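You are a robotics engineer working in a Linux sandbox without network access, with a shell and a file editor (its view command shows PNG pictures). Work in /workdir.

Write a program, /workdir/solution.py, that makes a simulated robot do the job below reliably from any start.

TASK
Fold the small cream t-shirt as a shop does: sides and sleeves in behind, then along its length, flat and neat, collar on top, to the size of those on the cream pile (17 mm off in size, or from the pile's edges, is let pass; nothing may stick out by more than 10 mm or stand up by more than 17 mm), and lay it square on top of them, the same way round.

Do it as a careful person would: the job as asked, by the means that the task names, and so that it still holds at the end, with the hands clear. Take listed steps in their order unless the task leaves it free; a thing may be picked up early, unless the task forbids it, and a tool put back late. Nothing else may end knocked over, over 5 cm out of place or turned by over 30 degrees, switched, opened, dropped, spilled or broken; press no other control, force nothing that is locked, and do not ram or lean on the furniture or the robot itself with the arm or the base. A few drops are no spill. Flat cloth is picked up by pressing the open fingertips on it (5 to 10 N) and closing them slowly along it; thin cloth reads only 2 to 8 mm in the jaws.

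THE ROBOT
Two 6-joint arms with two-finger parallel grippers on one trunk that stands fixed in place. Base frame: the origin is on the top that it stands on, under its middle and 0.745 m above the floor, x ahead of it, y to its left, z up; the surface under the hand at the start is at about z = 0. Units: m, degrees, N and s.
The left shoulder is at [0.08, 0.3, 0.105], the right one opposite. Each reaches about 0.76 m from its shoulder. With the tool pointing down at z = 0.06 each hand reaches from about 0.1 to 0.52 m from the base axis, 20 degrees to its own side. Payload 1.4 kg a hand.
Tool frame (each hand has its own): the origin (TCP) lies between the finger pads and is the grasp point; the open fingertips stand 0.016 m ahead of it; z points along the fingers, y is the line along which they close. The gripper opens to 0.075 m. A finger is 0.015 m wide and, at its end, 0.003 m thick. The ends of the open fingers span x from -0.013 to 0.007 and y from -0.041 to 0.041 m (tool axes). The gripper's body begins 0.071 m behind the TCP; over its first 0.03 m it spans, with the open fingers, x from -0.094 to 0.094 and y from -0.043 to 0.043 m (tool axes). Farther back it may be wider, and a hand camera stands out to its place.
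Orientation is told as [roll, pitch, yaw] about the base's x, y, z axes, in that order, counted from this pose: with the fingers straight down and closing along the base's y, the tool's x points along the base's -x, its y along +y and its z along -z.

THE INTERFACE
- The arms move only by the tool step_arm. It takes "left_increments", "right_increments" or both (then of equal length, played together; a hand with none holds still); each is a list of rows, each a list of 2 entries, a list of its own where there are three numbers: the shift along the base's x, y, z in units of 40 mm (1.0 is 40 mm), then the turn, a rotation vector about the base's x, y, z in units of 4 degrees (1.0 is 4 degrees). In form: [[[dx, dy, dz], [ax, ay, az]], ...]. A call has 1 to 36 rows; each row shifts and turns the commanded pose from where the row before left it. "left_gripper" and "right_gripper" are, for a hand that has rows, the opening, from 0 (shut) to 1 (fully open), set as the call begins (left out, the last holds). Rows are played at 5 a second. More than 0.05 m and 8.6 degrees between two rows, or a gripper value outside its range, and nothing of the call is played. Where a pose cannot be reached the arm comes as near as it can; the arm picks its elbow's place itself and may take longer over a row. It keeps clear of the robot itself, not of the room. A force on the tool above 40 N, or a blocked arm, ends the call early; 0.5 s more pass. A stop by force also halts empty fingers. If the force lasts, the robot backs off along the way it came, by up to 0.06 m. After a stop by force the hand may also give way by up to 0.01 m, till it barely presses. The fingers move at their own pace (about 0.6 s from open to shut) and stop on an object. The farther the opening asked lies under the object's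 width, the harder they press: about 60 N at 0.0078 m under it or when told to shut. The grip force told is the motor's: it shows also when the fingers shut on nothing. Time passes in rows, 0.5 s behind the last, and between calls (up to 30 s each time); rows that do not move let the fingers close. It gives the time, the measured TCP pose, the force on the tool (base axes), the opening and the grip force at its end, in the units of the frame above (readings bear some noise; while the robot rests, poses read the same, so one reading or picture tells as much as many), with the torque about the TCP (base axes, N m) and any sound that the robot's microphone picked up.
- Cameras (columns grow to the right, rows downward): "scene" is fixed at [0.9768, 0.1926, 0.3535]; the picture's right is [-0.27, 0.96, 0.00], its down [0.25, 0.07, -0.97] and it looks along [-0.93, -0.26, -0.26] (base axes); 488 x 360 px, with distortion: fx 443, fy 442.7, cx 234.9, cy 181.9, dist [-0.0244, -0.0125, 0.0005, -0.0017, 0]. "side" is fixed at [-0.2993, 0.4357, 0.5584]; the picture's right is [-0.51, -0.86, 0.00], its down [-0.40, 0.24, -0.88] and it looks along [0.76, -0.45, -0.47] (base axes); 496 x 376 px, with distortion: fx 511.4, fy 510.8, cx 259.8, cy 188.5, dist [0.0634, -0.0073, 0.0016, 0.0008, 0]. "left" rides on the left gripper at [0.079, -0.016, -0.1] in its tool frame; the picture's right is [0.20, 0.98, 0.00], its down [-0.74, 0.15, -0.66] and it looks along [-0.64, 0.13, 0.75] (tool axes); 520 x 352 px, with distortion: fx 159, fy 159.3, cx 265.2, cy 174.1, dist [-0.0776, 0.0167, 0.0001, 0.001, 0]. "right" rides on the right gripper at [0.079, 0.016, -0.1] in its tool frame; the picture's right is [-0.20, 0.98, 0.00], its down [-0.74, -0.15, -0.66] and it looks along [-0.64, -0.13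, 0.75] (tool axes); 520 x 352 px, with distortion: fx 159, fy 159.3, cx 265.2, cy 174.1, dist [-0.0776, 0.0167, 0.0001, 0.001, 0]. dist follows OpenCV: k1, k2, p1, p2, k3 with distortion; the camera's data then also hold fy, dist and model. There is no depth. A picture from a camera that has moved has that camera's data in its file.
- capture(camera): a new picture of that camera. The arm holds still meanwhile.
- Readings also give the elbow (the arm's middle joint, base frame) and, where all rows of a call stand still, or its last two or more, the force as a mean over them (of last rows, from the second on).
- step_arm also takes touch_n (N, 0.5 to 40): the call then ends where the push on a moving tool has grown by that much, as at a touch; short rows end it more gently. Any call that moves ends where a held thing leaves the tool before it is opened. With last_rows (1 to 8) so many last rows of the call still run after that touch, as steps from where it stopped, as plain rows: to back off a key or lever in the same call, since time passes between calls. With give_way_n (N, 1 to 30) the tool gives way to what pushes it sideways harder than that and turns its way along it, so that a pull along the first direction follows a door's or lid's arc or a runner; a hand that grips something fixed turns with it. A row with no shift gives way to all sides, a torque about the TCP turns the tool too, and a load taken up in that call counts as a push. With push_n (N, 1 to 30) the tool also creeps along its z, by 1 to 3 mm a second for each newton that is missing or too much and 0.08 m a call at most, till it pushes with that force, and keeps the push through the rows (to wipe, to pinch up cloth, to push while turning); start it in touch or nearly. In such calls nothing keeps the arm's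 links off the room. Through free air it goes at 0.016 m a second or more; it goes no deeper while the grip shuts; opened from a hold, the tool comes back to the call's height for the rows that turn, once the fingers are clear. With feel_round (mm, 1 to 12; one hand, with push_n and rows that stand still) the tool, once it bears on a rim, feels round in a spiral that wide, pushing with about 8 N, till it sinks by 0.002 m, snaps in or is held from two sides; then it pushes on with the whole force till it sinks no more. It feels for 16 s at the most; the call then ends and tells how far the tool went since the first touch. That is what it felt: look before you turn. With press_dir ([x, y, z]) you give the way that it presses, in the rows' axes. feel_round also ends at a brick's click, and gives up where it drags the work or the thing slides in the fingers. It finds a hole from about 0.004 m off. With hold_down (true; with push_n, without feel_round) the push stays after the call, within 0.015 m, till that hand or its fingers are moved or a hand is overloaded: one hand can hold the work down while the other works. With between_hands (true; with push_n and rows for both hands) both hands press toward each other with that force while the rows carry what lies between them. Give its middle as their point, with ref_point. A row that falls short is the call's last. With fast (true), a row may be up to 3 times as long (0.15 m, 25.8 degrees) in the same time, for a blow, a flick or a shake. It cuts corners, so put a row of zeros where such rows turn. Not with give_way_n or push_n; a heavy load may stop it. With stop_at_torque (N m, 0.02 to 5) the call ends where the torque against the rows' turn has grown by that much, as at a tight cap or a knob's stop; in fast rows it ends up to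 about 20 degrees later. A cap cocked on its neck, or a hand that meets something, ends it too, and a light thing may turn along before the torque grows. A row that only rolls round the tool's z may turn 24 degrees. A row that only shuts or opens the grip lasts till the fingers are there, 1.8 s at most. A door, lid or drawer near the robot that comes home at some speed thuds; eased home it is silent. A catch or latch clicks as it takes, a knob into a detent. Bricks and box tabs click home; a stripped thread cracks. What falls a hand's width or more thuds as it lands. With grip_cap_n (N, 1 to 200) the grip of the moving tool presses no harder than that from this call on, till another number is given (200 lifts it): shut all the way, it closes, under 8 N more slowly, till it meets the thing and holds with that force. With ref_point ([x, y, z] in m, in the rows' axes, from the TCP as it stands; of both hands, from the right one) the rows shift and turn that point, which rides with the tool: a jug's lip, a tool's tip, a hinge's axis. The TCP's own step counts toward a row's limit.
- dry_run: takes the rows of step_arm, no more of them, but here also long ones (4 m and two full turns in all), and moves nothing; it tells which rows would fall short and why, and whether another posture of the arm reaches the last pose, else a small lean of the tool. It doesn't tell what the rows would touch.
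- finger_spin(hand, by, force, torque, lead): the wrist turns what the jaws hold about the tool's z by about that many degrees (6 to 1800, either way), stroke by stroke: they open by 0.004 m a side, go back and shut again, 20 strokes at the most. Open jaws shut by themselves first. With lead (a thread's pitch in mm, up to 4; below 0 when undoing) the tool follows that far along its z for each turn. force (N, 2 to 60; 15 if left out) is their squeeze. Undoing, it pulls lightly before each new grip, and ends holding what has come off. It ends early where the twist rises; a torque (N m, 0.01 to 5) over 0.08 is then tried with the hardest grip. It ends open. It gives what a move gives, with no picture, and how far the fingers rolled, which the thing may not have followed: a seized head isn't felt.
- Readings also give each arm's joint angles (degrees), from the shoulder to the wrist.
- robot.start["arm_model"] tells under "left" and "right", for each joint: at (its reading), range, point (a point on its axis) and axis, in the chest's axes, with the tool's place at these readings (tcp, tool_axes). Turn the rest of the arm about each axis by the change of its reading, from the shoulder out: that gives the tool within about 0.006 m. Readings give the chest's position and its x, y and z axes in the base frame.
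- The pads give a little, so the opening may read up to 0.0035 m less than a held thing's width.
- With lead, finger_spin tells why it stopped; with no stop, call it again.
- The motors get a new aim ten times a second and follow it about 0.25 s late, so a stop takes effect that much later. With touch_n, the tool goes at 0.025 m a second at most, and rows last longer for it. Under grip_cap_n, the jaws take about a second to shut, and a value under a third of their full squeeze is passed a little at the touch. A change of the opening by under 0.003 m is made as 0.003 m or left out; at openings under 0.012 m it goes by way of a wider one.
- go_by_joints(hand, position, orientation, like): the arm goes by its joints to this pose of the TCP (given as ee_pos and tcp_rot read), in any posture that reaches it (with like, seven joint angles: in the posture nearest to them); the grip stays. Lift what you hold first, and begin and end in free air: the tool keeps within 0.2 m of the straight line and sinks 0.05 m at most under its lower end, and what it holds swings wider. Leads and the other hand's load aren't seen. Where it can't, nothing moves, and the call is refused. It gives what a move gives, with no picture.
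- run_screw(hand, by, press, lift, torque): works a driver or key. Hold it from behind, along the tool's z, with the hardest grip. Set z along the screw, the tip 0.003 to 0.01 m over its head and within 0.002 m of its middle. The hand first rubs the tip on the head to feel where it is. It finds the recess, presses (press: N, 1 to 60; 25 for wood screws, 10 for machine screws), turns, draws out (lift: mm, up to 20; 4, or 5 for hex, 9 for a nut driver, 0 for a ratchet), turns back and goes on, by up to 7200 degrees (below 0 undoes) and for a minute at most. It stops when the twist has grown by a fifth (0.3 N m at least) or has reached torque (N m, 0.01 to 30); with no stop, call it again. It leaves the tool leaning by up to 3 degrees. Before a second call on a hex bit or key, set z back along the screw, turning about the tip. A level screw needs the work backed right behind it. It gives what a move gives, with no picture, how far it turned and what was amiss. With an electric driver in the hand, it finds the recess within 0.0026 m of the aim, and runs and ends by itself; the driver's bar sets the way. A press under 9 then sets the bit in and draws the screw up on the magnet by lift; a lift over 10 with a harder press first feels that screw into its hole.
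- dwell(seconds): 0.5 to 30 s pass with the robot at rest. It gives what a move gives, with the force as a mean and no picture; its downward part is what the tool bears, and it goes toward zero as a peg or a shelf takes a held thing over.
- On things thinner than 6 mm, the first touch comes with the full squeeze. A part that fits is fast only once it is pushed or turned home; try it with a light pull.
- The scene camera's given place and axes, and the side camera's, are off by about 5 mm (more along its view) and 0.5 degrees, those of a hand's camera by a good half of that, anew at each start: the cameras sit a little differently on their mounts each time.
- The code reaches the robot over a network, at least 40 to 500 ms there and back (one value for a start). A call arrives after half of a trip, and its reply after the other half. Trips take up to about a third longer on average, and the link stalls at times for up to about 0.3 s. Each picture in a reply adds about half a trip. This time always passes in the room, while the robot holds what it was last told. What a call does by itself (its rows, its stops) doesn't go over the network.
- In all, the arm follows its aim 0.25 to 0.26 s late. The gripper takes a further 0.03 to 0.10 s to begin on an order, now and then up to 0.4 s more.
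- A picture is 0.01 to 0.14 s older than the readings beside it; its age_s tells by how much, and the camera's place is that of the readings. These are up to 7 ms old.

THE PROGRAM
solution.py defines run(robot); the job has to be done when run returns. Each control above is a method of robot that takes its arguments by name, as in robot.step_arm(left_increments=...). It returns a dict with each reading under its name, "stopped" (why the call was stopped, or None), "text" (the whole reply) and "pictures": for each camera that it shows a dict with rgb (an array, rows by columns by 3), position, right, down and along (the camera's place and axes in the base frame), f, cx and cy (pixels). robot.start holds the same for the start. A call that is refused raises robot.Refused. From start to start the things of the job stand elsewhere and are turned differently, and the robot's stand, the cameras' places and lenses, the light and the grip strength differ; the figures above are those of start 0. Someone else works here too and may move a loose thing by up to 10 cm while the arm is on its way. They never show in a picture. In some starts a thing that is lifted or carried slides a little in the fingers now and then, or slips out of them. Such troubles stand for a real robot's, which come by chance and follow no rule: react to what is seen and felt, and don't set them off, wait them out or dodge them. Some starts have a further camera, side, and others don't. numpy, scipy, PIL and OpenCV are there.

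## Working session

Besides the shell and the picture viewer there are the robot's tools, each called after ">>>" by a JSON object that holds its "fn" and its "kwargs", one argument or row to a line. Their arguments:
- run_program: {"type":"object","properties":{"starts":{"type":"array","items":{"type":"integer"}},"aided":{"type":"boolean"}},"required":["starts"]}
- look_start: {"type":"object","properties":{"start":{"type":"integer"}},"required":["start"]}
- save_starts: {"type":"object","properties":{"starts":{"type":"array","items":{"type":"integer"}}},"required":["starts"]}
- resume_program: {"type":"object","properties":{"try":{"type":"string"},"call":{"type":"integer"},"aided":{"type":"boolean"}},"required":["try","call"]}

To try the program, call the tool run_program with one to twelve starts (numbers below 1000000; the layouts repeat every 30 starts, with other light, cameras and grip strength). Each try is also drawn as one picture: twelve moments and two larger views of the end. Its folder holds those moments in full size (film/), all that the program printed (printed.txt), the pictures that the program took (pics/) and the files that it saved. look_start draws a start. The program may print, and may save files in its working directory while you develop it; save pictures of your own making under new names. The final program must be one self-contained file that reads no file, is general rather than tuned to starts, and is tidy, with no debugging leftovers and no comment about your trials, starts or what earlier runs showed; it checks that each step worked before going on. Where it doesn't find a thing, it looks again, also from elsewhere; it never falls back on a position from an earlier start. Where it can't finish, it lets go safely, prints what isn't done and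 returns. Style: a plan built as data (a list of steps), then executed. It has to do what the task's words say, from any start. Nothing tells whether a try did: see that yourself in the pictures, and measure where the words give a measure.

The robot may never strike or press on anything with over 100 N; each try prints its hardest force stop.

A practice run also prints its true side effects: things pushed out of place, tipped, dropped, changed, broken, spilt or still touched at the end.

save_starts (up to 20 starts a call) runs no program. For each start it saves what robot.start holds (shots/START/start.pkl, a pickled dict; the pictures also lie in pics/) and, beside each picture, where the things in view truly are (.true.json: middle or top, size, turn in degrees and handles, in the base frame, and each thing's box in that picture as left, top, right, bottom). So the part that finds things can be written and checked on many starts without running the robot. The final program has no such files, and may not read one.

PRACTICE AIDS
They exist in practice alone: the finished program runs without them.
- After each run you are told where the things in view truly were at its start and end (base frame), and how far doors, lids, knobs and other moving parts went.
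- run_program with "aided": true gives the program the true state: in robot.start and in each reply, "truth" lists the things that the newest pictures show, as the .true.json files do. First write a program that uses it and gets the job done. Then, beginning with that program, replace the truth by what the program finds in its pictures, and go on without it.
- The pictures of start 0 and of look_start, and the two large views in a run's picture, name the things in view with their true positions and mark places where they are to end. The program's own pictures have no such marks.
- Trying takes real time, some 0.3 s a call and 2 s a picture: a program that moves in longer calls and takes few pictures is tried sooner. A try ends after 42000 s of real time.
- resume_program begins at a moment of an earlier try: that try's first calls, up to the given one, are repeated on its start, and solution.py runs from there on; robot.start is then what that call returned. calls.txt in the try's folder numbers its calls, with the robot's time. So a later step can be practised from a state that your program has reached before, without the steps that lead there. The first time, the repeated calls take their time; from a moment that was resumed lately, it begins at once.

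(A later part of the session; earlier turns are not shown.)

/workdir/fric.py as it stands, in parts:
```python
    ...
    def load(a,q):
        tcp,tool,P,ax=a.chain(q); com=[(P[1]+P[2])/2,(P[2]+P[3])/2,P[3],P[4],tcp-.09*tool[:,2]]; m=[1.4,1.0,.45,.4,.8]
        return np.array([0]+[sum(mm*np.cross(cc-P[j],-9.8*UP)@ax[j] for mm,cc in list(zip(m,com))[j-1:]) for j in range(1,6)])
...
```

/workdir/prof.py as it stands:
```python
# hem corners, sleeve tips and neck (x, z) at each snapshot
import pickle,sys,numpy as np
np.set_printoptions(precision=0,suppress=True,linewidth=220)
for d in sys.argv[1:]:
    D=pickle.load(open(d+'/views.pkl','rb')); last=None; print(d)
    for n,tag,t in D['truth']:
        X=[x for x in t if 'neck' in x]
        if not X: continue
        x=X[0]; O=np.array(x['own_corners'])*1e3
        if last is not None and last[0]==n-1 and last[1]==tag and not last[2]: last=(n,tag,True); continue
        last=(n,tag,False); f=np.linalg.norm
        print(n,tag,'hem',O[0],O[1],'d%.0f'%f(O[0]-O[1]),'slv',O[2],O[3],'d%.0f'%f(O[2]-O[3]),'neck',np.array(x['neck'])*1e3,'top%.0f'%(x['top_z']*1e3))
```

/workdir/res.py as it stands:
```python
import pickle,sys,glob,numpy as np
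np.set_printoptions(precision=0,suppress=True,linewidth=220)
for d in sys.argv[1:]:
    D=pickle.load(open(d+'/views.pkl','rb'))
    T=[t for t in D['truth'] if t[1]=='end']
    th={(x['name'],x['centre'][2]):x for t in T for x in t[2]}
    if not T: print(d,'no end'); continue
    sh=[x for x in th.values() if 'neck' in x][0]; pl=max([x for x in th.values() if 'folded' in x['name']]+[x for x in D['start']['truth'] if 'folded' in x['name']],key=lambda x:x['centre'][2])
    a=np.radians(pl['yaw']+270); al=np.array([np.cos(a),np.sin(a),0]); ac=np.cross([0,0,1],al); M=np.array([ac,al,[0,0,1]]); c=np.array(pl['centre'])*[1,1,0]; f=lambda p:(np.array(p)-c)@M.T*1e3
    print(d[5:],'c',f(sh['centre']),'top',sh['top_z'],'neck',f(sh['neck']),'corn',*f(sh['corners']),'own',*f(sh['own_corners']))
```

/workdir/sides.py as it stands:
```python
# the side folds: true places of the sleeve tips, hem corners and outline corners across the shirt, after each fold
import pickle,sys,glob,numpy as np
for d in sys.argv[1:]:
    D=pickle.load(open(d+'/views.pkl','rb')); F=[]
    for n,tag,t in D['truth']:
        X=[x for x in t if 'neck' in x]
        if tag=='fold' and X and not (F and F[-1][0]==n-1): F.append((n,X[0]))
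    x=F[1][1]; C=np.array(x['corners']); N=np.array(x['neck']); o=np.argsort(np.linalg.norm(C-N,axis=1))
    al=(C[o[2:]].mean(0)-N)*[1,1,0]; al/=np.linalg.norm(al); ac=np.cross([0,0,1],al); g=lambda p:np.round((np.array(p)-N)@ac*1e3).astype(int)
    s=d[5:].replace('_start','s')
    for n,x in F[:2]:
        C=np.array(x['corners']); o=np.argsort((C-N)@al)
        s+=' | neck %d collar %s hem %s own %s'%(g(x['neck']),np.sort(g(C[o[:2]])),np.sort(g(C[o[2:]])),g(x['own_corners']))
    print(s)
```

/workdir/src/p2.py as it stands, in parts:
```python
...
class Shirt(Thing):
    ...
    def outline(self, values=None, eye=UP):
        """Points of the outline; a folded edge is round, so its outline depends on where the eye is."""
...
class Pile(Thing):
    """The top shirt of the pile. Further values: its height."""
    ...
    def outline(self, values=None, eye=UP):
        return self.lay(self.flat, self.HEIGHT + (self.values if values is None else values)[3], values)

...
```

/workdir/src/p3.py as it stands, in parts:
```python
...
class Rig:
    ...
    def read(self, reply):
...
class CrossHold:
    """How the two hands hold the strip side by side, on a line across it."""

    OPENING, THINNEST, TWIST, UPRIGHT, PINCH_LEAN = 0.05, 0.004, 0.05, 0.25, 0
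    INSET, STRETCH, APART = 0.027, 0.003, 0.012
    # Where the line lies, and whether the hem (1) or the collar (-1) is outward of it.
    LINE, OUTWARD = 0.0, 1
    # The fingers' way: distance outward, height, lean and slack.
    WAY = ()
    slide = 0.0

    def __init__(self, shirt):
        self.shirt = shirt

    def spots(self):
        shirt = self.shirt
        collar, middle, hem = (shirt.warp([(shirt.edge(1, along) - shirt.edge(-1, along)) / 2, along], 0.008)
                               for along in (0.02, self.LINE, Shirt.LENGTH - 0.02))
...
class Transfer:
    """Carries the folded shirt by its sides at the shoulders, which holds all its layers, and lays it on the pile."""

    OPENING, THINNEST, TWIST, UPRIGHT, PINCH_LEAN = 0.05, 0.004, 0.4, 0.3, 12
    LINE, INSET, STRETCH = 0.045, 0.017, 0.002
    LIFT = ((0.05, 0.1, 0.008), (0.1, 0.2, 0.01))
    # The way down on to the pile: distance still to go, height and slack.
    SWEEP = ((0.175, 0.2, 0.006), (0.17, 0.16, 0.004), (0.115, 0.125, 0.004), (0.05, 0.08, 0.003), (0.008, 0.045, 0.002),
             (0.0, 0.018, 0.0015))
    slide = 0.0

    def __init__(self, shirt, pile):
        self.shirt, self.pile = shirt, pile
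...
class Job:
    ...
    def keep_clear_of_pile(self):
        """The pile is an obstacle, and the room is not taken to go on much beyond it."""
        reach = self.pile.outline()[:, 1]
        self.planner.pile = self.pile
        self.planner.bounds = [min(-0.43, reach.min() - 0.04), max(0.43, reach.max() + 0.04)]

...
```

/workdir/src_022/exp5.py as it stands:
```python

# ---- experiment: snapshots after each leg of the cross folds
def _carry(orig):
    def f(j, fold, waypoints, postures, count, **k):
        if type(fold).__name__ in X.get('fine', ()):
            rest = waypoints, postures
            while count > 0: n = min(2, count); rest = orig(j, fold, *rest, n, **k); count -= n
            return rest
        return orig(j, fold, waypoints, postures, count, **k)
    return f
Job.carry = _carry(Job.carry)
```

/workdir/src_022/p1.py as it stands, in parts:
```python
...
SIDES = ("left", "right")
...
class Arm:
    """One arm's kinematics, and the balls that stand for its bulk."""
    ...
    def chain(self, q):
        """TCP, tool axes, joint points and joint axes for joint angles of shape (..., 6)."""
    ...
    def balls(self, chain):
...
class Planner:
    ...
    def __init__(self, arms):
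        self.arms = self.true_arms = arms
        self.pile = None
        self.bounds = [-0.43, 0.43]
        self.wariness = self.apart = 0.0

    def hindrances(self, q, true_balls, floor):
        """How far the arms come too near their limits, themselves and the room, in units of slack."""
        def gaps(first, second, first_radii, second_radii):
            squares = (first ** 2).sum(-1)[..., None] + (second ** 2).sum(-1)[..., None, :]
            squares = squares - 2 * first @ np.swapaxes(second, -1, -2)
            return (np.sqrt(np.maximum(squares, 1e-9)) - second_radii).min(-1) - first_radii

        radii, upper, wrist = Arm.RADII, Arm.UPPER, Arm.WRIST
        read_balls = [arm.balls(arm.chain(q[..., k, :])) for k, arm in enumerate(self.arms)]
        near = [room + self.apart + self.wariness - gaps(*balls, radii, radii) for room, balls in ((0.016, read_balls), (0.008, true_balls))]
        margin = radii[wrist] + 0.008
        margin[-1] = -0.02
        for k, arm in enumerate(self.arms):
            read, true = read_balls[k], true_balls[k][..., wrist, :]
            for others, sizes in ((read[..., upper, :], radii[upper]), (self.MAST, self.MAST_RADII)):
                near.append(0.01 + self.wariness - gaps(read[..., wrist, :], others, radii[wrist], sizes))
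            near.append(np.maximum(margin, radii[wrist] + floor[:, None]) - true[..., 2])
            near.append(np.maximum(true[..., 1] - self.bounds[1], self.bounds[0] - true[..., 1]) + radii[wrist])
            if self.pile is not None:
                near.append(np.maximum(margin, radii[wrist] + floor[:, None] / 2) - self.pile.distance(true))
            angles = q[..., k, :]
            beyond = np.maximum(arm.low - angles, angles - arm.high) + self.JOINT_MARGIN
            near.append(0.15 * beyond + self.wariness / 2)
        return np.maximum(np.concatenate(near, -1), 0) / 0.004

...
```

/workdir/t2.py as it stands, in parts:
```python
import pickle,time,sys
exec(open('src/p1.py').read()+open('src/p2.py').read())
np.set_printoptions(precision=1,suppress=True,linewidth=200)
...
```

View /workdir/v/a.jpg

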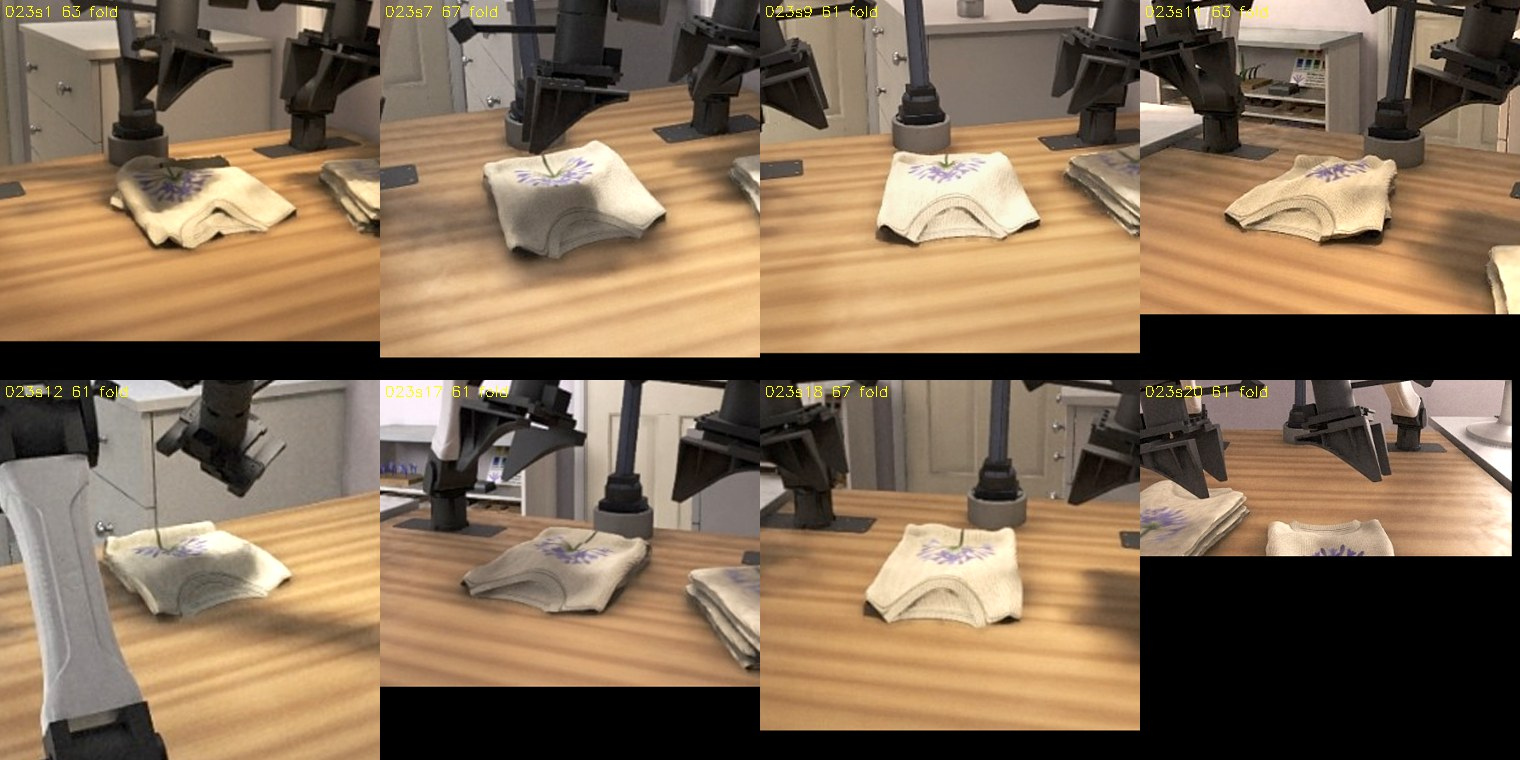

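```bash
cd /workdir && export OMP_NUM_THREADS=1 OPENBLAS_NUM_THREADS=1 && python sides.py runs/023_*; for d in runs/023_*; do echo $d $(ls $d/*side.jpg 2>/dev/null | wc -l) $(grep '^==' $d/log.txt | sed 's/.*call //'); done; grep -h CUT runs/023_*/log.txt | cut -c1-260
```

```text
023s1 | neck -20 collar [-123  234] hem [-99 159] own [-46 159 234  19] | neck 0 collar [-111   79] hem [-88  88] own [-42  16 -31 -51]
023s11 | neck -6 collar [-111  242] hem [-98 138] own [-31 138 242  32] | neck 0 collar [-90  87] hem [-80  80] own [-21   5 -28  61]
023s12 | neck -17 collar [-111  240] hem [-81 170] own [-23 170 240  33] | neck 0 collar [-103   89] hem [-84  84] own [-26  27 -60  41]
023s17 | neck -14 collar [-112  238] hem [-104  146] own [-49 146 238  29] | neck 0 collar [-92  87] hem [-79  79] own [-20  19 -62   6]
023s18 | neck -14 collar [-109  235] hem [-106  134] own [-35 134 235  24] | neck 0 collar [-90  84] hem [-80  80] own [ -4  22 -38  10]
023s20 | neck -11 collar [-97 244] hem [-79 164] own [-22 164 244  50] | neck 0 collar [-88  88] hem [-80  80] own [-19  19 -54  58]
023s7 | neck -4 collar [-98 246] hem [-111  145] own [-66 145 246  35] | neck 0 collar [-86  95] hem [-89  89] own [-43  15 -37  52]
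023s9 | neck -10 collar [-99 240] hem [-94 147] own [-41 147 240  35] | neck 0 collar [-84  84] hem [-82  82] own [-35  11  -2 -24]
runs/023_start1 16 0 9 35 59 88 116 122 139 162
runs/023_start11 13 0 9 35 59 87 115 121 137 151
runs/023_start12 13 0 9 33 57 84 111 118 134 148
runs/023_start17 13 0 9 32 56 84 112 118 134 148
runs/023_start18 13 0 9 38 62 93 121 127 143 157
runs/023_start20 13 0 9 33 57 84 111 118 134 148
runs/023_start7 15 0 9 41 65 93 121 127 143 163
runs/023_start9 13 0 9 32 56 85 113 119 135 149
t258 w2267 n13 tips [208.   64.2 161.5] [218.3 -85.3 189.2] gap [3.5 3.8] Fz -0.1 0.4 CUT stopped in row 13 (left hand): the arm was blocked; the commanded pose is now the measured one stops so far: 1 / stopped in row 13 (left hand): the arm was blocked; the c
t263 w2340 n20 tips [240.3  79.8 162. ] [219.8 -74.3 188. ] gap [3.5 3.8] Fz 0.7 -0.6 CUT stopped in row 3 (left hand): the arm was blocked (forearm on something outside); the commanded pose is now the measured one stops so far: 2 / stopped in row 3 (left hand
t266 w2372 n19 tips [246.1  92.8 157.7] [221.4 -54.7 196.4] gap [3.5 3.8] Fz 0.4 0.4 CUT stopped in row 5 (left hand): the arm was blocked (forearm on something outside); the commanded pose is now the measured one stops so far: 3 / stopped in row 5 (left hand)
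t269 w2398 n19 tips [255.5 106.3 160.6] [221.2 -34.4 205.5] gap [3.5 3.8] Fz 0.7 0.2 CUT stopped in row 5 (left hand): the arm was blocked; the commanded pose is now the measured one stops so far: 4 / stopped in row 5 (left hand): the arm was blocked; the comm
t200 w1825 n21 open=0.075 tips [571.2 -90.4 153.4] [ 552.6 -251.5  178.6] gap [75.1 74.9] Fz 0.5 0.6 CUT None left hand out of reach, approached as far as the arm can: row 14 (row 14: the arm is stretched; short by 0.01 m and 4.0 degrees)
t210 w1990 n22 tips [234.7 189.3 234.7] [209.4  38.1 239.7] gap [2.  4.2] Fz -0.1 0.7 CUT stopped in row 11 (left hand): the arm was blocked (forearm on something outside); the commanded pose is now the measured one stops so far: 1 / stopped in row 11 (left ha
t212 w2017 n15 tips [236.1 208.9 244.1] [202.4  58.  248. ] gap [2.  4.2] Fz -0.2 0.8 CUT stopped in row 6 (left hand): the arm was blocked; the commanded pose is now the measured one stops so far: 2 / stopped in row 6 (left hand): the arm was blocked; the com
```

```bash
cd /workdir && export OMP_NUM_THREADS=1 OPENBLAS_NUM_THREADS=1 && python crop.py v/a.jpg 4 380 023s12:fold:2 023s12:held:2 023s12:held:3 023s12:fold:3 023s17:held:2 023s17:fold:3; sed -n '/^== 3/,/^== 5/p' runs/023_start17/log.txt | grep -v fit | cut -c1-150
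```

```text
== 3 turn the hem in behind call 56
t116 w858 n29 open=0.05 tips [319.5  41.4  49.8] [310.1 -78.   61.2] gap [49.9 49.9] Fz -0.1 0.9 
      miss [-1.1  3.6 -8.2] [ 0.3 -0.6  3.2] dq [2.1 1.8]
t119 w861 n5 tips [323.4  36.2  37.9] [312.4 -77.5  32.9] gap [49.9 49.9] Fz 1.6 0.1 
      miss [ 0.8 -1.3  4.9] [-0.1  0.1 -0.1] dq [0.7 0.3]
t123 w872 n4 tips [321.5  37.5  15.7] [311.5 -77.3  16.5] gap [49.9 49.9] Fz 1.0 0.6 
      miss [-0.9  0.  -0.3] [-0.8 -0.2  0.5] dq [0.2 0.2]
t127 w934 n8 push=7.0 tips [324.4  33.7   6.7] [313.3 -75.8   4.8] gap [49.9 49.9] Fz 5.3 8.9 
t132 w1060 n6 push=7.0 open=0.0 tips [328.7  28.4   7. ] [318.8 -72.2   5.3] gap [5.  4.7] Fz 8.0 7.2 
t134 w1105 n3 tips [327.   30.3   8.1] [315.3 -75.    7.1] gap [5.  4.7] Fz 1.1 -0.1 
t136 w1159 n9 tips [383.3  37.   98.3] [378.4 -84.  114.5] gap [5.  4.7] Fz -0.4 -1.4 
      miss [-12.1   8.7 -13. ] [-7.4 -1.1  1.8] dq [2.4 1.4]
t141 w1247 n12 tips [291.6  38.3  23.7] [274.8 -76.4  23.5] gap [5.  4.3] Fz 0.3 -0.4 
      miss [5.5 0.5 2.4] [-0.7 -2.7 -0.3] dq [0.6 1.1]
t149 w1357 n3 open=0.028 tips [287.9  40.4  22.3] [276.3 -77.7  23.9] gap [27.9 28.5] Fz 0.0 0.1 
t151 w1377 n7 tips [284.6  57.   95.8] [251.5 -88.2  96.9] gap [27.9 28.5] Fz -0.9 -0.8 
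      miss [ 0.   0.2 -2.9] [2.1 2.6 0.7] dq [0.5 0.9]
t161 w1384 n22 open=0.075 tips [459.8 116.7 141.9] [ 424.2 -193.3  139.3] gap [74.7 75. ] Fz -1.8 -1.7 
      miss [-2.6 -0.   4. ] [-2.5 -2.   0.3] dq [0.7 0.9]
== 4 fold the shirt in half along its length call 84
t171 w1391 n26 open=0.05 tips [376.7  31.4  49.4] [364.9 -85.9  54.3] gap [49.6 49.9] Fz 0.5 1.2 
      miss [ 1.1  1.4 -8.6] [ 0.8 -1.4 -3.7] dq [1.2 1.1]
t174 w1402 n4 tips [375.6  27.8  33.5] [362.5 -86.4  31.2] gap [49.6 49.9] Fz 0.2 0.6 
      miss [0.3 0.9 0.5] [-1.1 -0.9 -1.8] dq [0.7 0.2]
t177 w1418 n4 tips [375.7  25.9  20.7] [364.4 -84.1  22. ] gap [49.6 49.9] Fz 1.5 0.3 
      miss [ 0.4 -0.6  4.7] [1. 1. 6.] dq [1. 1.]
t181 w1477 n8 push=7.0 tips [376.1  20.6  14.5] [365.5 -81.    7.8] gap [49.6 49.9] Fz 6.0 5.8 
t190 w1649 n6 push=7.0 open=0.0 tips [377.2  16.2  12.8] [368.8 -76.6   6.8] gap [3.7 4.7] Fz 7.6 8.0 
t191 w1681 n3 tips [376.6  17.1  14.9] [366.3 -77.7   8.7] gap [3.7 4.7] Fz 1.8 1.1 
t194 w1741 n10 tips [302.6  34.  109.6] [291.7 -79.6 102.4] gap [3.7 4.7] Fz 0.4 0.7 
      miss [-5.7  4.7 -6.8] [ -4.9  -5.6 -12.3] dq [1.  1.2]
t200 w1838 n17 tips [139.3  49.7  27.9] [126.7 -58.7  24.3] gap [3.7 4.7] Fz 0.7 1.7 
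      miss [-0.2  2.2  1.5] [-0.3 -3.4  0.4] dq [1.1 1.1]
t203 w1891 n3 open=0.028 tips [139.4  49.8  27.7] [126.  -59.2  21.9] gap [27.6 27.6] Fz 0.9 1.0 
t206 w1916 n7 tips [134.7  73.5 100.3] [103.9 -71.9  98.1] gap [27.6 27.6] Fz -1.5 -1.5 
      miss [-0.7 -1.5  1.2] [-0.4  0.7  1.6] dq [0.3 0.2]
t216 w1923 n22 open=0.075 tips [243.6 150.7 125.1] [304.6 -92.8 142.6] gap [75.  74.7] Fz -0.1 -1.1 
      miss [-0.9  1.5 -2. ] [-2.1  1.   1.4] dq [0.5 0.6]
== 5 look at the pile again call 112
```

View /workdir/v/a.jpg

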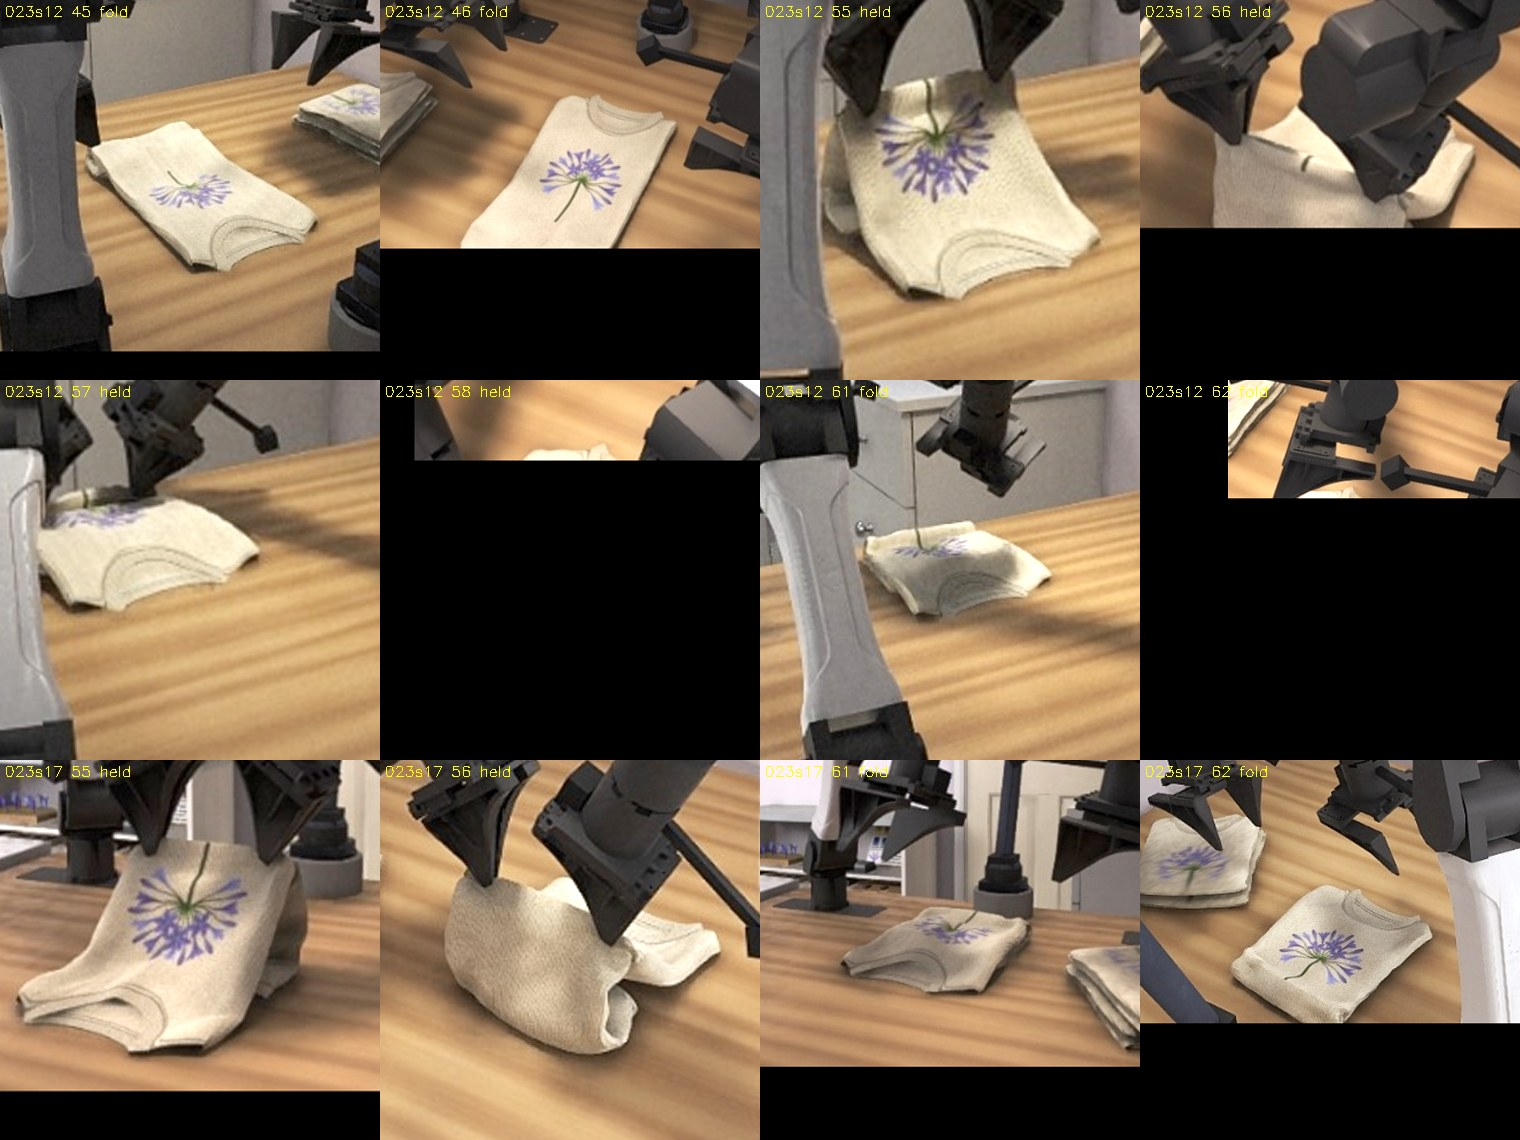

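```bash
cd /workdir && export OMP_NUM_THREADS=1 OPENBLAS_NUM_THREADS=1 && cat > t13.py <<'EOF'
import pickle,glob,numpy as np
exec(''.join(open('/workdir/src/%s.py'%n).read() for n in ('p1','p2')),globals())
np.set_printoptions(precision=0,suppress=True,linewidth=200)
for d in sorted(glob.glob('runs/023_*')):
    D=pickle.load(open(d+'/views.pkl','rb')); A=[Arm(D['start'],s) for s in SIDES]; P=Pile(); P.values=D['views'][-1]['pile']; o=P.outline()[:,1]; k=int(o[0]<0); sg=1-2*k
    def y(q): B=A[k].balls(A[k].chain(q[k])); e=sg*B[:,1]+Arm.RADII; return e.max(),e.argmax(),B[e.argmax()]*1e3
    ok=max((y(q) for c in D['calls'] if c['ok'] for q in c.get('path',[c['q1']])),key=lambda r:r[0])
    print(d,'pile reach %.3f'%np.abs(o).max(),'max ok %.3f'%ok[0],ok[1:],'blocked',[('%.3f'%y(c['q1'])[0],)+y(c['q1'])[1:] for c in D['calls'] if 'blocked' in c['text']][:2])
EOF
python t13.py; python - <<'EOF'
import cv2,glob
import numpy as np
ims=[cv2.imread(f) for f in (sorted(glob.glob('/workdir/runs/023_start1/s*held_scene.jpg'))[5],sorted(glob.glob('/workdir/runs/023_start1/s*held_side.jpg'))[5],sorted(glob.glob('/workdir/runs/023_start7/s*held_scene.jpg'))[5])]
cv2.imwrite('/workdir/v/a.jpg',np.hstack([cv2.resize(i,(488,360)) for i in ims]))
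EOF
```

```text
runs/023_start1 pile reach 0.362 max ok 0.471 (np.int64(5), array([ 32., 418., 320.])) blocked [('0.455', np.int64(5), array([ 43., 402., 331.])), ('0.447', np.int64(5), array([ 26., 394., 333.]))]
runs/023_start11 pile reach 0.439 max ok 0.489 (np.int64(17), array([485., 476., 165.])) blocked []
runs/023_start12 pile reach 0.471 max ok 0.510 (np.int64(18), array([ 257., -497.,  147.])) blocked []
runs/023_start17 pile reach 0.400 max ok 0.452 (np.int64(5), array([  6., 399., 325.])) blocked []
runs/023_start18 pile reach 0.443 max ok 0.521 (np.int64(7), array([-60., 462., 319.])) blocked []
runs/023_start20 pile reach 0.324 max ok 0.431 (np.int64(13), array([ 367., -391.,  380.])) blocked []
runs/023_start7 pile reach 0.399 max ok 0.471 (np.int64(7), array([-82., 412., 337.])) blocked [('0.508', np.int64(7), array([-23., 449., 341.])), ('0.507', np.int64(7), array([-51., 448., 328.]))]
runs/023_start9 pile reach 0.379 max ok 0.472 (np.int64(5), array([ 31., 419., 319.])) blocked []
```

View /workdir/v/a.jpg

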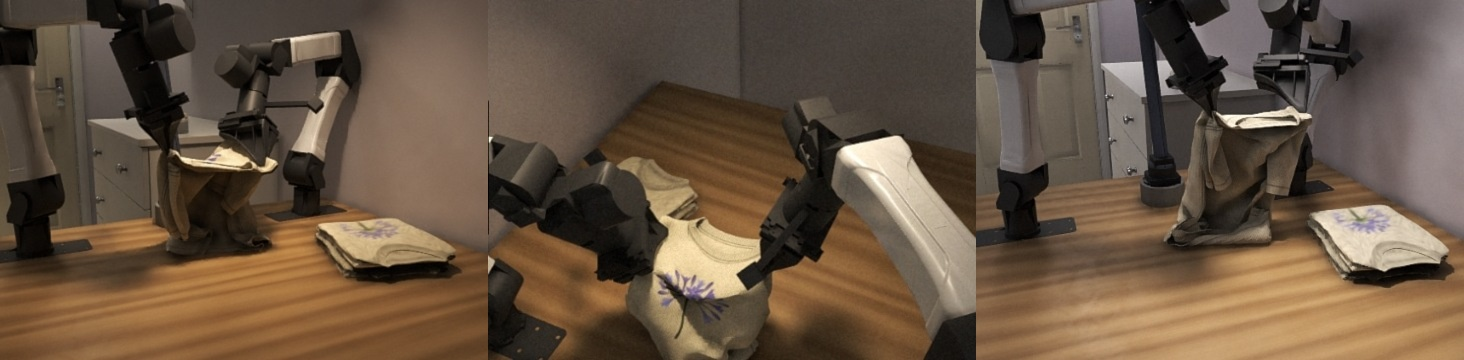

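```bash
cd /workdir && python - <<'EOF'
p=open('src/p1.py').read()
p=p.replace("""            near.append(np.maximum(true[..., 1] - self.bounds[1], self.bounds[0] - true[..., 1]) + radii[wrist])
""","""            sideways = true_balls[k][..., 1]
            near.append(np.maximum(sideways - self.bounds[1], self.bounds[0] - sideways) + radii)
""").replace("[-0.43, 0.43]","[-0.44, 0.44]")
open('src/p1.py','w').write(p)
p=open('src/p3.py').read()
p=p.replace("min(-0.43, reach.min() - 0.04), max(0.43,","min(-0.44, reach.min() - 0.04), max(0.44,")
a=p.index("    LINE, INSET, STRETCH = 0.045"); b=p.index("    slide = 0.0",a)
p=p[:a]+'''    LINE, INSET, STRETCH = 0.09, 0.017, 0.002
    LIFT = ((0.015, 0.06, 0.006), (0.03, 0.15, 0.01))
    # The way down on to the pile: distance still to go, height and slack.
    SWEEP = ((0.11, 0.15, 0.006), (0.11, 0.115, 0.004), (0.075, 0.085, 0.004), (0.035, 0.055, 0.003), (0.005, 0.032, 0.002),
             (0.0, 0.018, 0.0015))
'''+p[b:]
open('src/p3.py','w').write(p)
EOF
./exp.sh exp5.py 'RESUME=("023_start17",6,6); X=dict(fine=["Transfer"])'
```

```text
(no output)
```

>>> {"fn": "resume_program", "kwargs": {
  "try": "023_start17",
  "call": 118,
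  "aided": true
}}

```text
start 17: the program ran to its end; ended at 283 s after 38 calls; force stops 0; side effects: none; picture: runs/024_start17/film.png
truly, at the start (base frame, m): small cream t-shirt middle [0.363, -0.163, 0.002], its own corners (two of the hem, then the upper outer ends) [[0.124, -0.007, 0.002], [0.139, -0.34, 0.002], [0.489, -0.41, 0.003], [0.466, 0.095, 0.003]], the middle of its top edge [0.566, -0.154, 0.002], 100% lying open; folded cream t-shirt middle [0.302, 0.28, 0.031], turned -58.0 degrees; folded cream t-shirt middle [0.304, 0.269, 0.01], turned -61.0 degrees; paper offcut middle [0.28, -0.58, 0.015], its own corners [[0.223, -0.545, 0.015], [0.218, -0.605, 0.015], [0.337, -0.615, 0.015], [0.342, -0.555, 0.015]], 100% lying open; desk fan middle [0.702, -0.595, 0.215], turned -20.0 degrees
truly, at the end (base frame, m): small cream t-shirt middle [0.256, 0.265, 0.054], its own corners (two of the hem, then the upper outer ends) [[0.288, 0.343, 0.044], [0.276, 0.139, 0.042], [0.26, 0.233, 0.048], [0.271, 0.26, 0.048]], the middle of its top edge [0.382, 0.323, 0.043], 32% lying open; folded cream t-shirt middle [0.302, 0.28, 0.031], turned -58.0 degrees; folded cream t-shirt middle [0.304, 0.269, 0.01], turned -61.0 degrees
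```

```bash
cd /workdir && export OMP_NUM_THREADS=1 OPENBLAS_NUM_THREADS=1 && python crop.py v/a.jpg 4 380 024s17:held:0 024s17:held:1 024s17:held:2 024s17:held:3 024s17:held:4 024s17:end:0; python prof.py runs/024_start17; python res.py runs/024_start17; cut -c1-235 runs/024_start17/log.txt | sed -n '5,50p' | sed 's/pile.*//'
```

```text
runs/024_start17
9 grip hem [293.  11.   5.] [274. -48.   3.] d62 slv [290.  30.  11.] [268. -29.  10.] d63 neck [344. -38.   2.] top40
11 held hem [274.  34. 124.] [284.  58.  43.] d85 slv [263.  38. 149.] [257.  19.  53.] d98 neck [306. -28. 125.] top181
13 held hem [231. 296. 171.] [282. 141.  35.] d212 slv [219. 286. 191.] [246. 233. 115.] d97 neck [286. 252. 180.] top229
15 held hem [251. 321.  96.] [278. 141.  44.] d189 slv [236. 220.  48.] [245. 257.  48.] d38 neck [316. 278. 106.] top158
17 held hem [287. 343.  46.] [276. 140.  42.] d203 slv [255. 231.  49.] [269. 259.  49.] d31 neck [374. 311.  53.] top105
19 held hem [288. 343.  44.] [276. 140.  42.] d203 slv [260. 233.  49.] [270. 260.  49.] d29 neck [381. 313.  43.] top93
21 end hem [288. 343.  44.] [276. 139.  42.] d204 slv [260. 233.  48.] [271. 260.  48.] d29 neck [382. 323.  43.] top83
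024_start17 c [-12.  47.  54.] top 0.083 neck [  6. -91.  43.] corn [100. -66.  51.] [-91. -89.  47.] [-117.  111.   54.] [ 92. 117.  35.] own [-61. -22.  44.] [106.  97.  42.] [18. 61. 48.] [ 1. 37. 48.]
== 6 take the shirt up by its shoulders call 118
t231 w964 n13 open=0.05 tips [255.7  54.   58.1] [238.3 -89.1  55. ] gap [49.9 49.6] Fz -0.6 1.3 
      miss [-0.7  0.5  0.1] [-1.2  1.6 -3. ] dq [0.8 0.8]
   fit1 l [92.9] tip own [-79.9  92.9] z59.7 marks 2 shirt [337.4 -38.6 171.9] [-13.4 -10.8 -50.4  22.1  86.4  82.6  -3.6 103.   87.3  -4.9  13.7] 
   fit2 r [86.4] tip own [62.8 89.7] z56.6 marks 3 shirt [337.4 -38.7 171.8] [-14.4 -17.2 -48.9  22.7  87.3  82.5  -3.6 102.7  87.5  -4.3  13.5] 
t235 w967 n5 tips [254.9  55.8  34. ] [239.4 -91.7  33.6] gap [49.9 49.6] Fz 0.7 1.2 
      miss [-0.8  1.3  1. ] [ 0.5 -0.4  0.6] dq [0.3 0.4]
   fit3 l [90.9] tip own [-81.   95.9] z34.2 marks 2 shirt [337.6 -38.8 171.7] [-14.9 -18.7 -49.2  22.5  87.1  82.7  -3.3 103.4  87.   -4.7  13.6] 
   fit4 r [88.9] tip own [66.6 88.7] z34.4 marks 2 shirt [337.6 -38.8 171.6] [-15.6 -21.5 -49.1  23.1  87.4  82.4  -3.6 103.4  87.   -4.6  14.2] 
t238 w978 n4 tips [255.1  54.9  16.2] [239.4 -91.6  16.3] gap [49.9 49.6] Fz 1.5 0.7 
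      miss [-0.7 -0.   0.2] [ 0.3 -0.4  0.3] dq [0.3 0.4]
   fit5 l [76.7] tip own [-80.4  96.1] z16.2 marks 2 shirt [337.7 -38.9 171.5] [-15.9 -23.2 -49.6  22.9  87.3  82.5  -3.4 104.1  86.6  -5.   14. ] 
   fit6 r [82.4] tip own [66.9 89.5] z16.6 marks 1 shirt [337.8 -39.1 171.4] [-16.1 -24.1 -50.1  23.1  87.3  82.4  -3.7 104.2  86.4  -5.   14.6] 
t242 w1022 n8 push=7.0 tips [254.6  54.4  10. ] [238.8 -90.1   4.5] gap [49.9 49.6] Fz 7.9 9.8 
   fit7 l [69.] tip own [-80.3  96.8] z10.3 marks 1 shirt [337.8 -39.2 171.4] [-16.1 -25.8 -50.5  22.8  87.3  82.4  -3.7 104.8  86.2  -5.2  14.2] 
   fit8 r [86.7] tip own [65.8 90.6] z5.5 marks 1 shirt [337.9 -39.3 171.4] [-16.1 -27.1 -51.   23.1  87.2  82.4  -3.9 104.8  86.1  -5.2  14.6] 
t246 w1075 n6 push=7.0 open=0.0 tips [255.6  41.7  11.2] [242.4 -78.9   5.7] gap [5.6 4.7] Fz 6.3 8.1 
t248 w1095 n3 tips [254.6  43.1  14.9] [240.9 -80.4   9.8] gap [5.6 4.7] Fz 2.5 0.7 
== 7 lay the shirt on the 
t252 w1146 n10 tips [229.9  53.8 153.6] [208.1 -77.5 154.4] gap [5.6 4.7] Fz -1.5 -0.5 
      miss [-4.  -2.2  3. ] [5.3 3.1 3.9] dq [0.8 1.5]
t258 w1219 n17 tips [183.9 285.9 191. ] [224.5 162.5 192.4] gap [5.6 4.7] Fz 0.5 -2.2 
      miss [ 4.3 -1.1 -2.7] [-15.8  -0.7   3.5] dq [3.  1.7]
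t261 w1272 n7 tips [210.1 306.7 126.1] [264.1 186.2 127.2] gap [5.6 4.7] Fz 0.3 -2.1 
      miss [ 1.8  0.1 -1. ] [-6.2  3.6  2.4] dq [0.8 0.7]
t265 w1329 n7 tips [266.3 339.5  73.5] [325.3 221.2  73.4] gap [5.6 4.7] Fz 0.5 -1.3 
      miss [-1.6 -3.8 -0.7] [-4.5  1.7  1.9] dq [1.2 2.2]
t268 w1383 n4 tips [272.1 342.1  62.2] [332.8 224.   65.3] gap [5.6 4.7] Fz 2.0 -0.5 
      miss [-0.1 -3.7  2. ] [-1.3  1.8  7.7] dq [0.9 0.7]
t271 w1433 n3 open=0.036 tips [266.3 359.6  57.7] [355.6 208.4  60.3] gap [35.7 35.7] Fz 2.7 0.4 
t273 w1455 n7 tips [263.1 370.  138.6] [347.5 169.8 108. ] gap [35.7 35.7] Fz -1.3 -0.9 
      miss [3.5 5.8 1.8] [ -5.9  -6.9 -24.4] dq [0.9 3. ]
== 8 check the result call 151
t281 w1460 n23 open=0.075 tips [258.7 222.  194.5] [ 284.  -156.4  196.1] gap [74.4 74.7] Fz -1.5 0.8 
      miss [-1.1  1.3  0. ] [-1.1 -1.8  7.5] dq [0.6 2.9]
```

View /workdir/v/a.jpg

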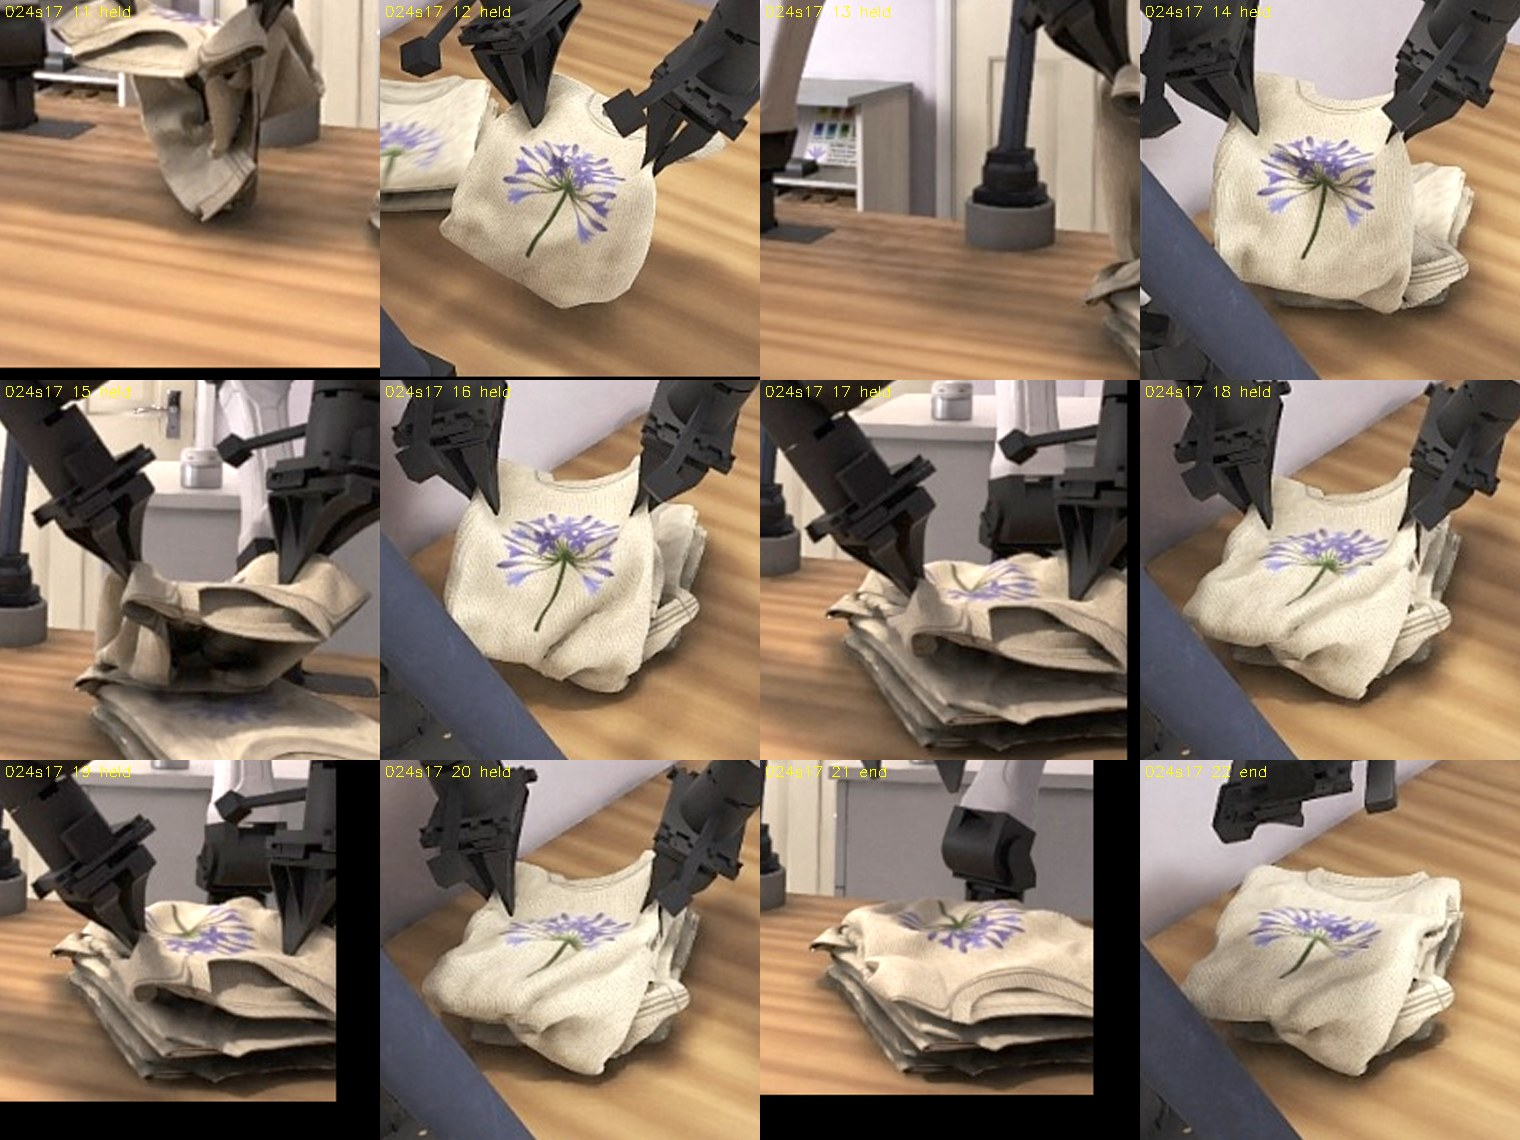

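```bash
cd /workdir && export OMP_NUM_THREADS=1 OPENBLAS_NUM_THREADS=1 && python sides.py runs/012_* runs/013_* runs/014_* | sed 's/|.*|//'; grep -n "ALONG, ACROSS" src_012/p3.py src_014/p3.py; grep -ln "push_n" src/exp*.py
```

```text
012s1  neck 0 collar [-101   88] hem [-94  94] own [-40  53 -45  29]
012s12  neck 0 collar [-107   97] hem [-90  90] own [-36  28 -19  19]
012s18  neck 0 collar [-109   99] hem [-96  96] own [-44  37 -43  16]
012s20  neck 0 collar [-95 245] hem [-124  124] own [-71 124 245  41]
012s6  neck 0 collar [-99  91] hem [-94  94] own [-40  35 -29  25]
012s9  neck 0 collar [-114   97] hem [-96  96] own [-40  34 -41  18]
013s1  neck 0 collar [-87  78] hem [-81  81] own [ -3  14 -34  64]
013s102  neck 0 collar [-108   89] hem [-77  77] own [ -7   1 -26  27]
013s12  neck 0 collar [-109   95] hem [-79  79] own [ -3   3 -23  22]
013s31  neck 0 collar [-100   81] hem [-81  81] own [-15  10 -44  34]
013s39  neck 0 collar [-104   89] hem [-86  86] own [-43  60 -46  24]
013s42  neck 0 collar [-108   82] hem [-79  79] own [-11   6 -21  22]
013s61  neck 0 collar [-106   88] hem [-81  81] own [-15   6 -51  32]
013s69  neck 0 collar [-97  80] hem [-84  84] own [-17   8 -44  30]
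013s72  neck 0 collar [-106   99] hem [-76  76] own [ -7 -10 -39  33]
013s9  neck 0 collar [-109   95] hem [-84  84] own [-17  13 -45  19]
013s91  neck 0 collar [-106   76] hem [-82  82] own [-14   2 -45  39]
013s99  neck 0 collar [-96  90] hem [-83  83] own [-14  13 -49  21]
014s1  neck 0 collar [-100   88] hem [-91  91] own [-44  24 -60  45]
014s12  neck 0 collar [-108   85] hem [-85  85] own [-16  14 -35  34]
014s18  neck 0 collar [-104   89] hem [-86  86] own [-19  27 -52  41]
014s6  neck 0 collar [-90  76] hem [-80  80] own [-13  12 -67  61]
src_012/p3.py:104:    ALONG, ACROSS, LIFTS = (0.04, 0.405), (0.096, 0.088), (0.17, 0.115)
src_014/p3.py:104:    ALONG, ACROSS, LIFTS = (0.04, 0.405), (0.09, 0.08), (0.175, 0.12)
```

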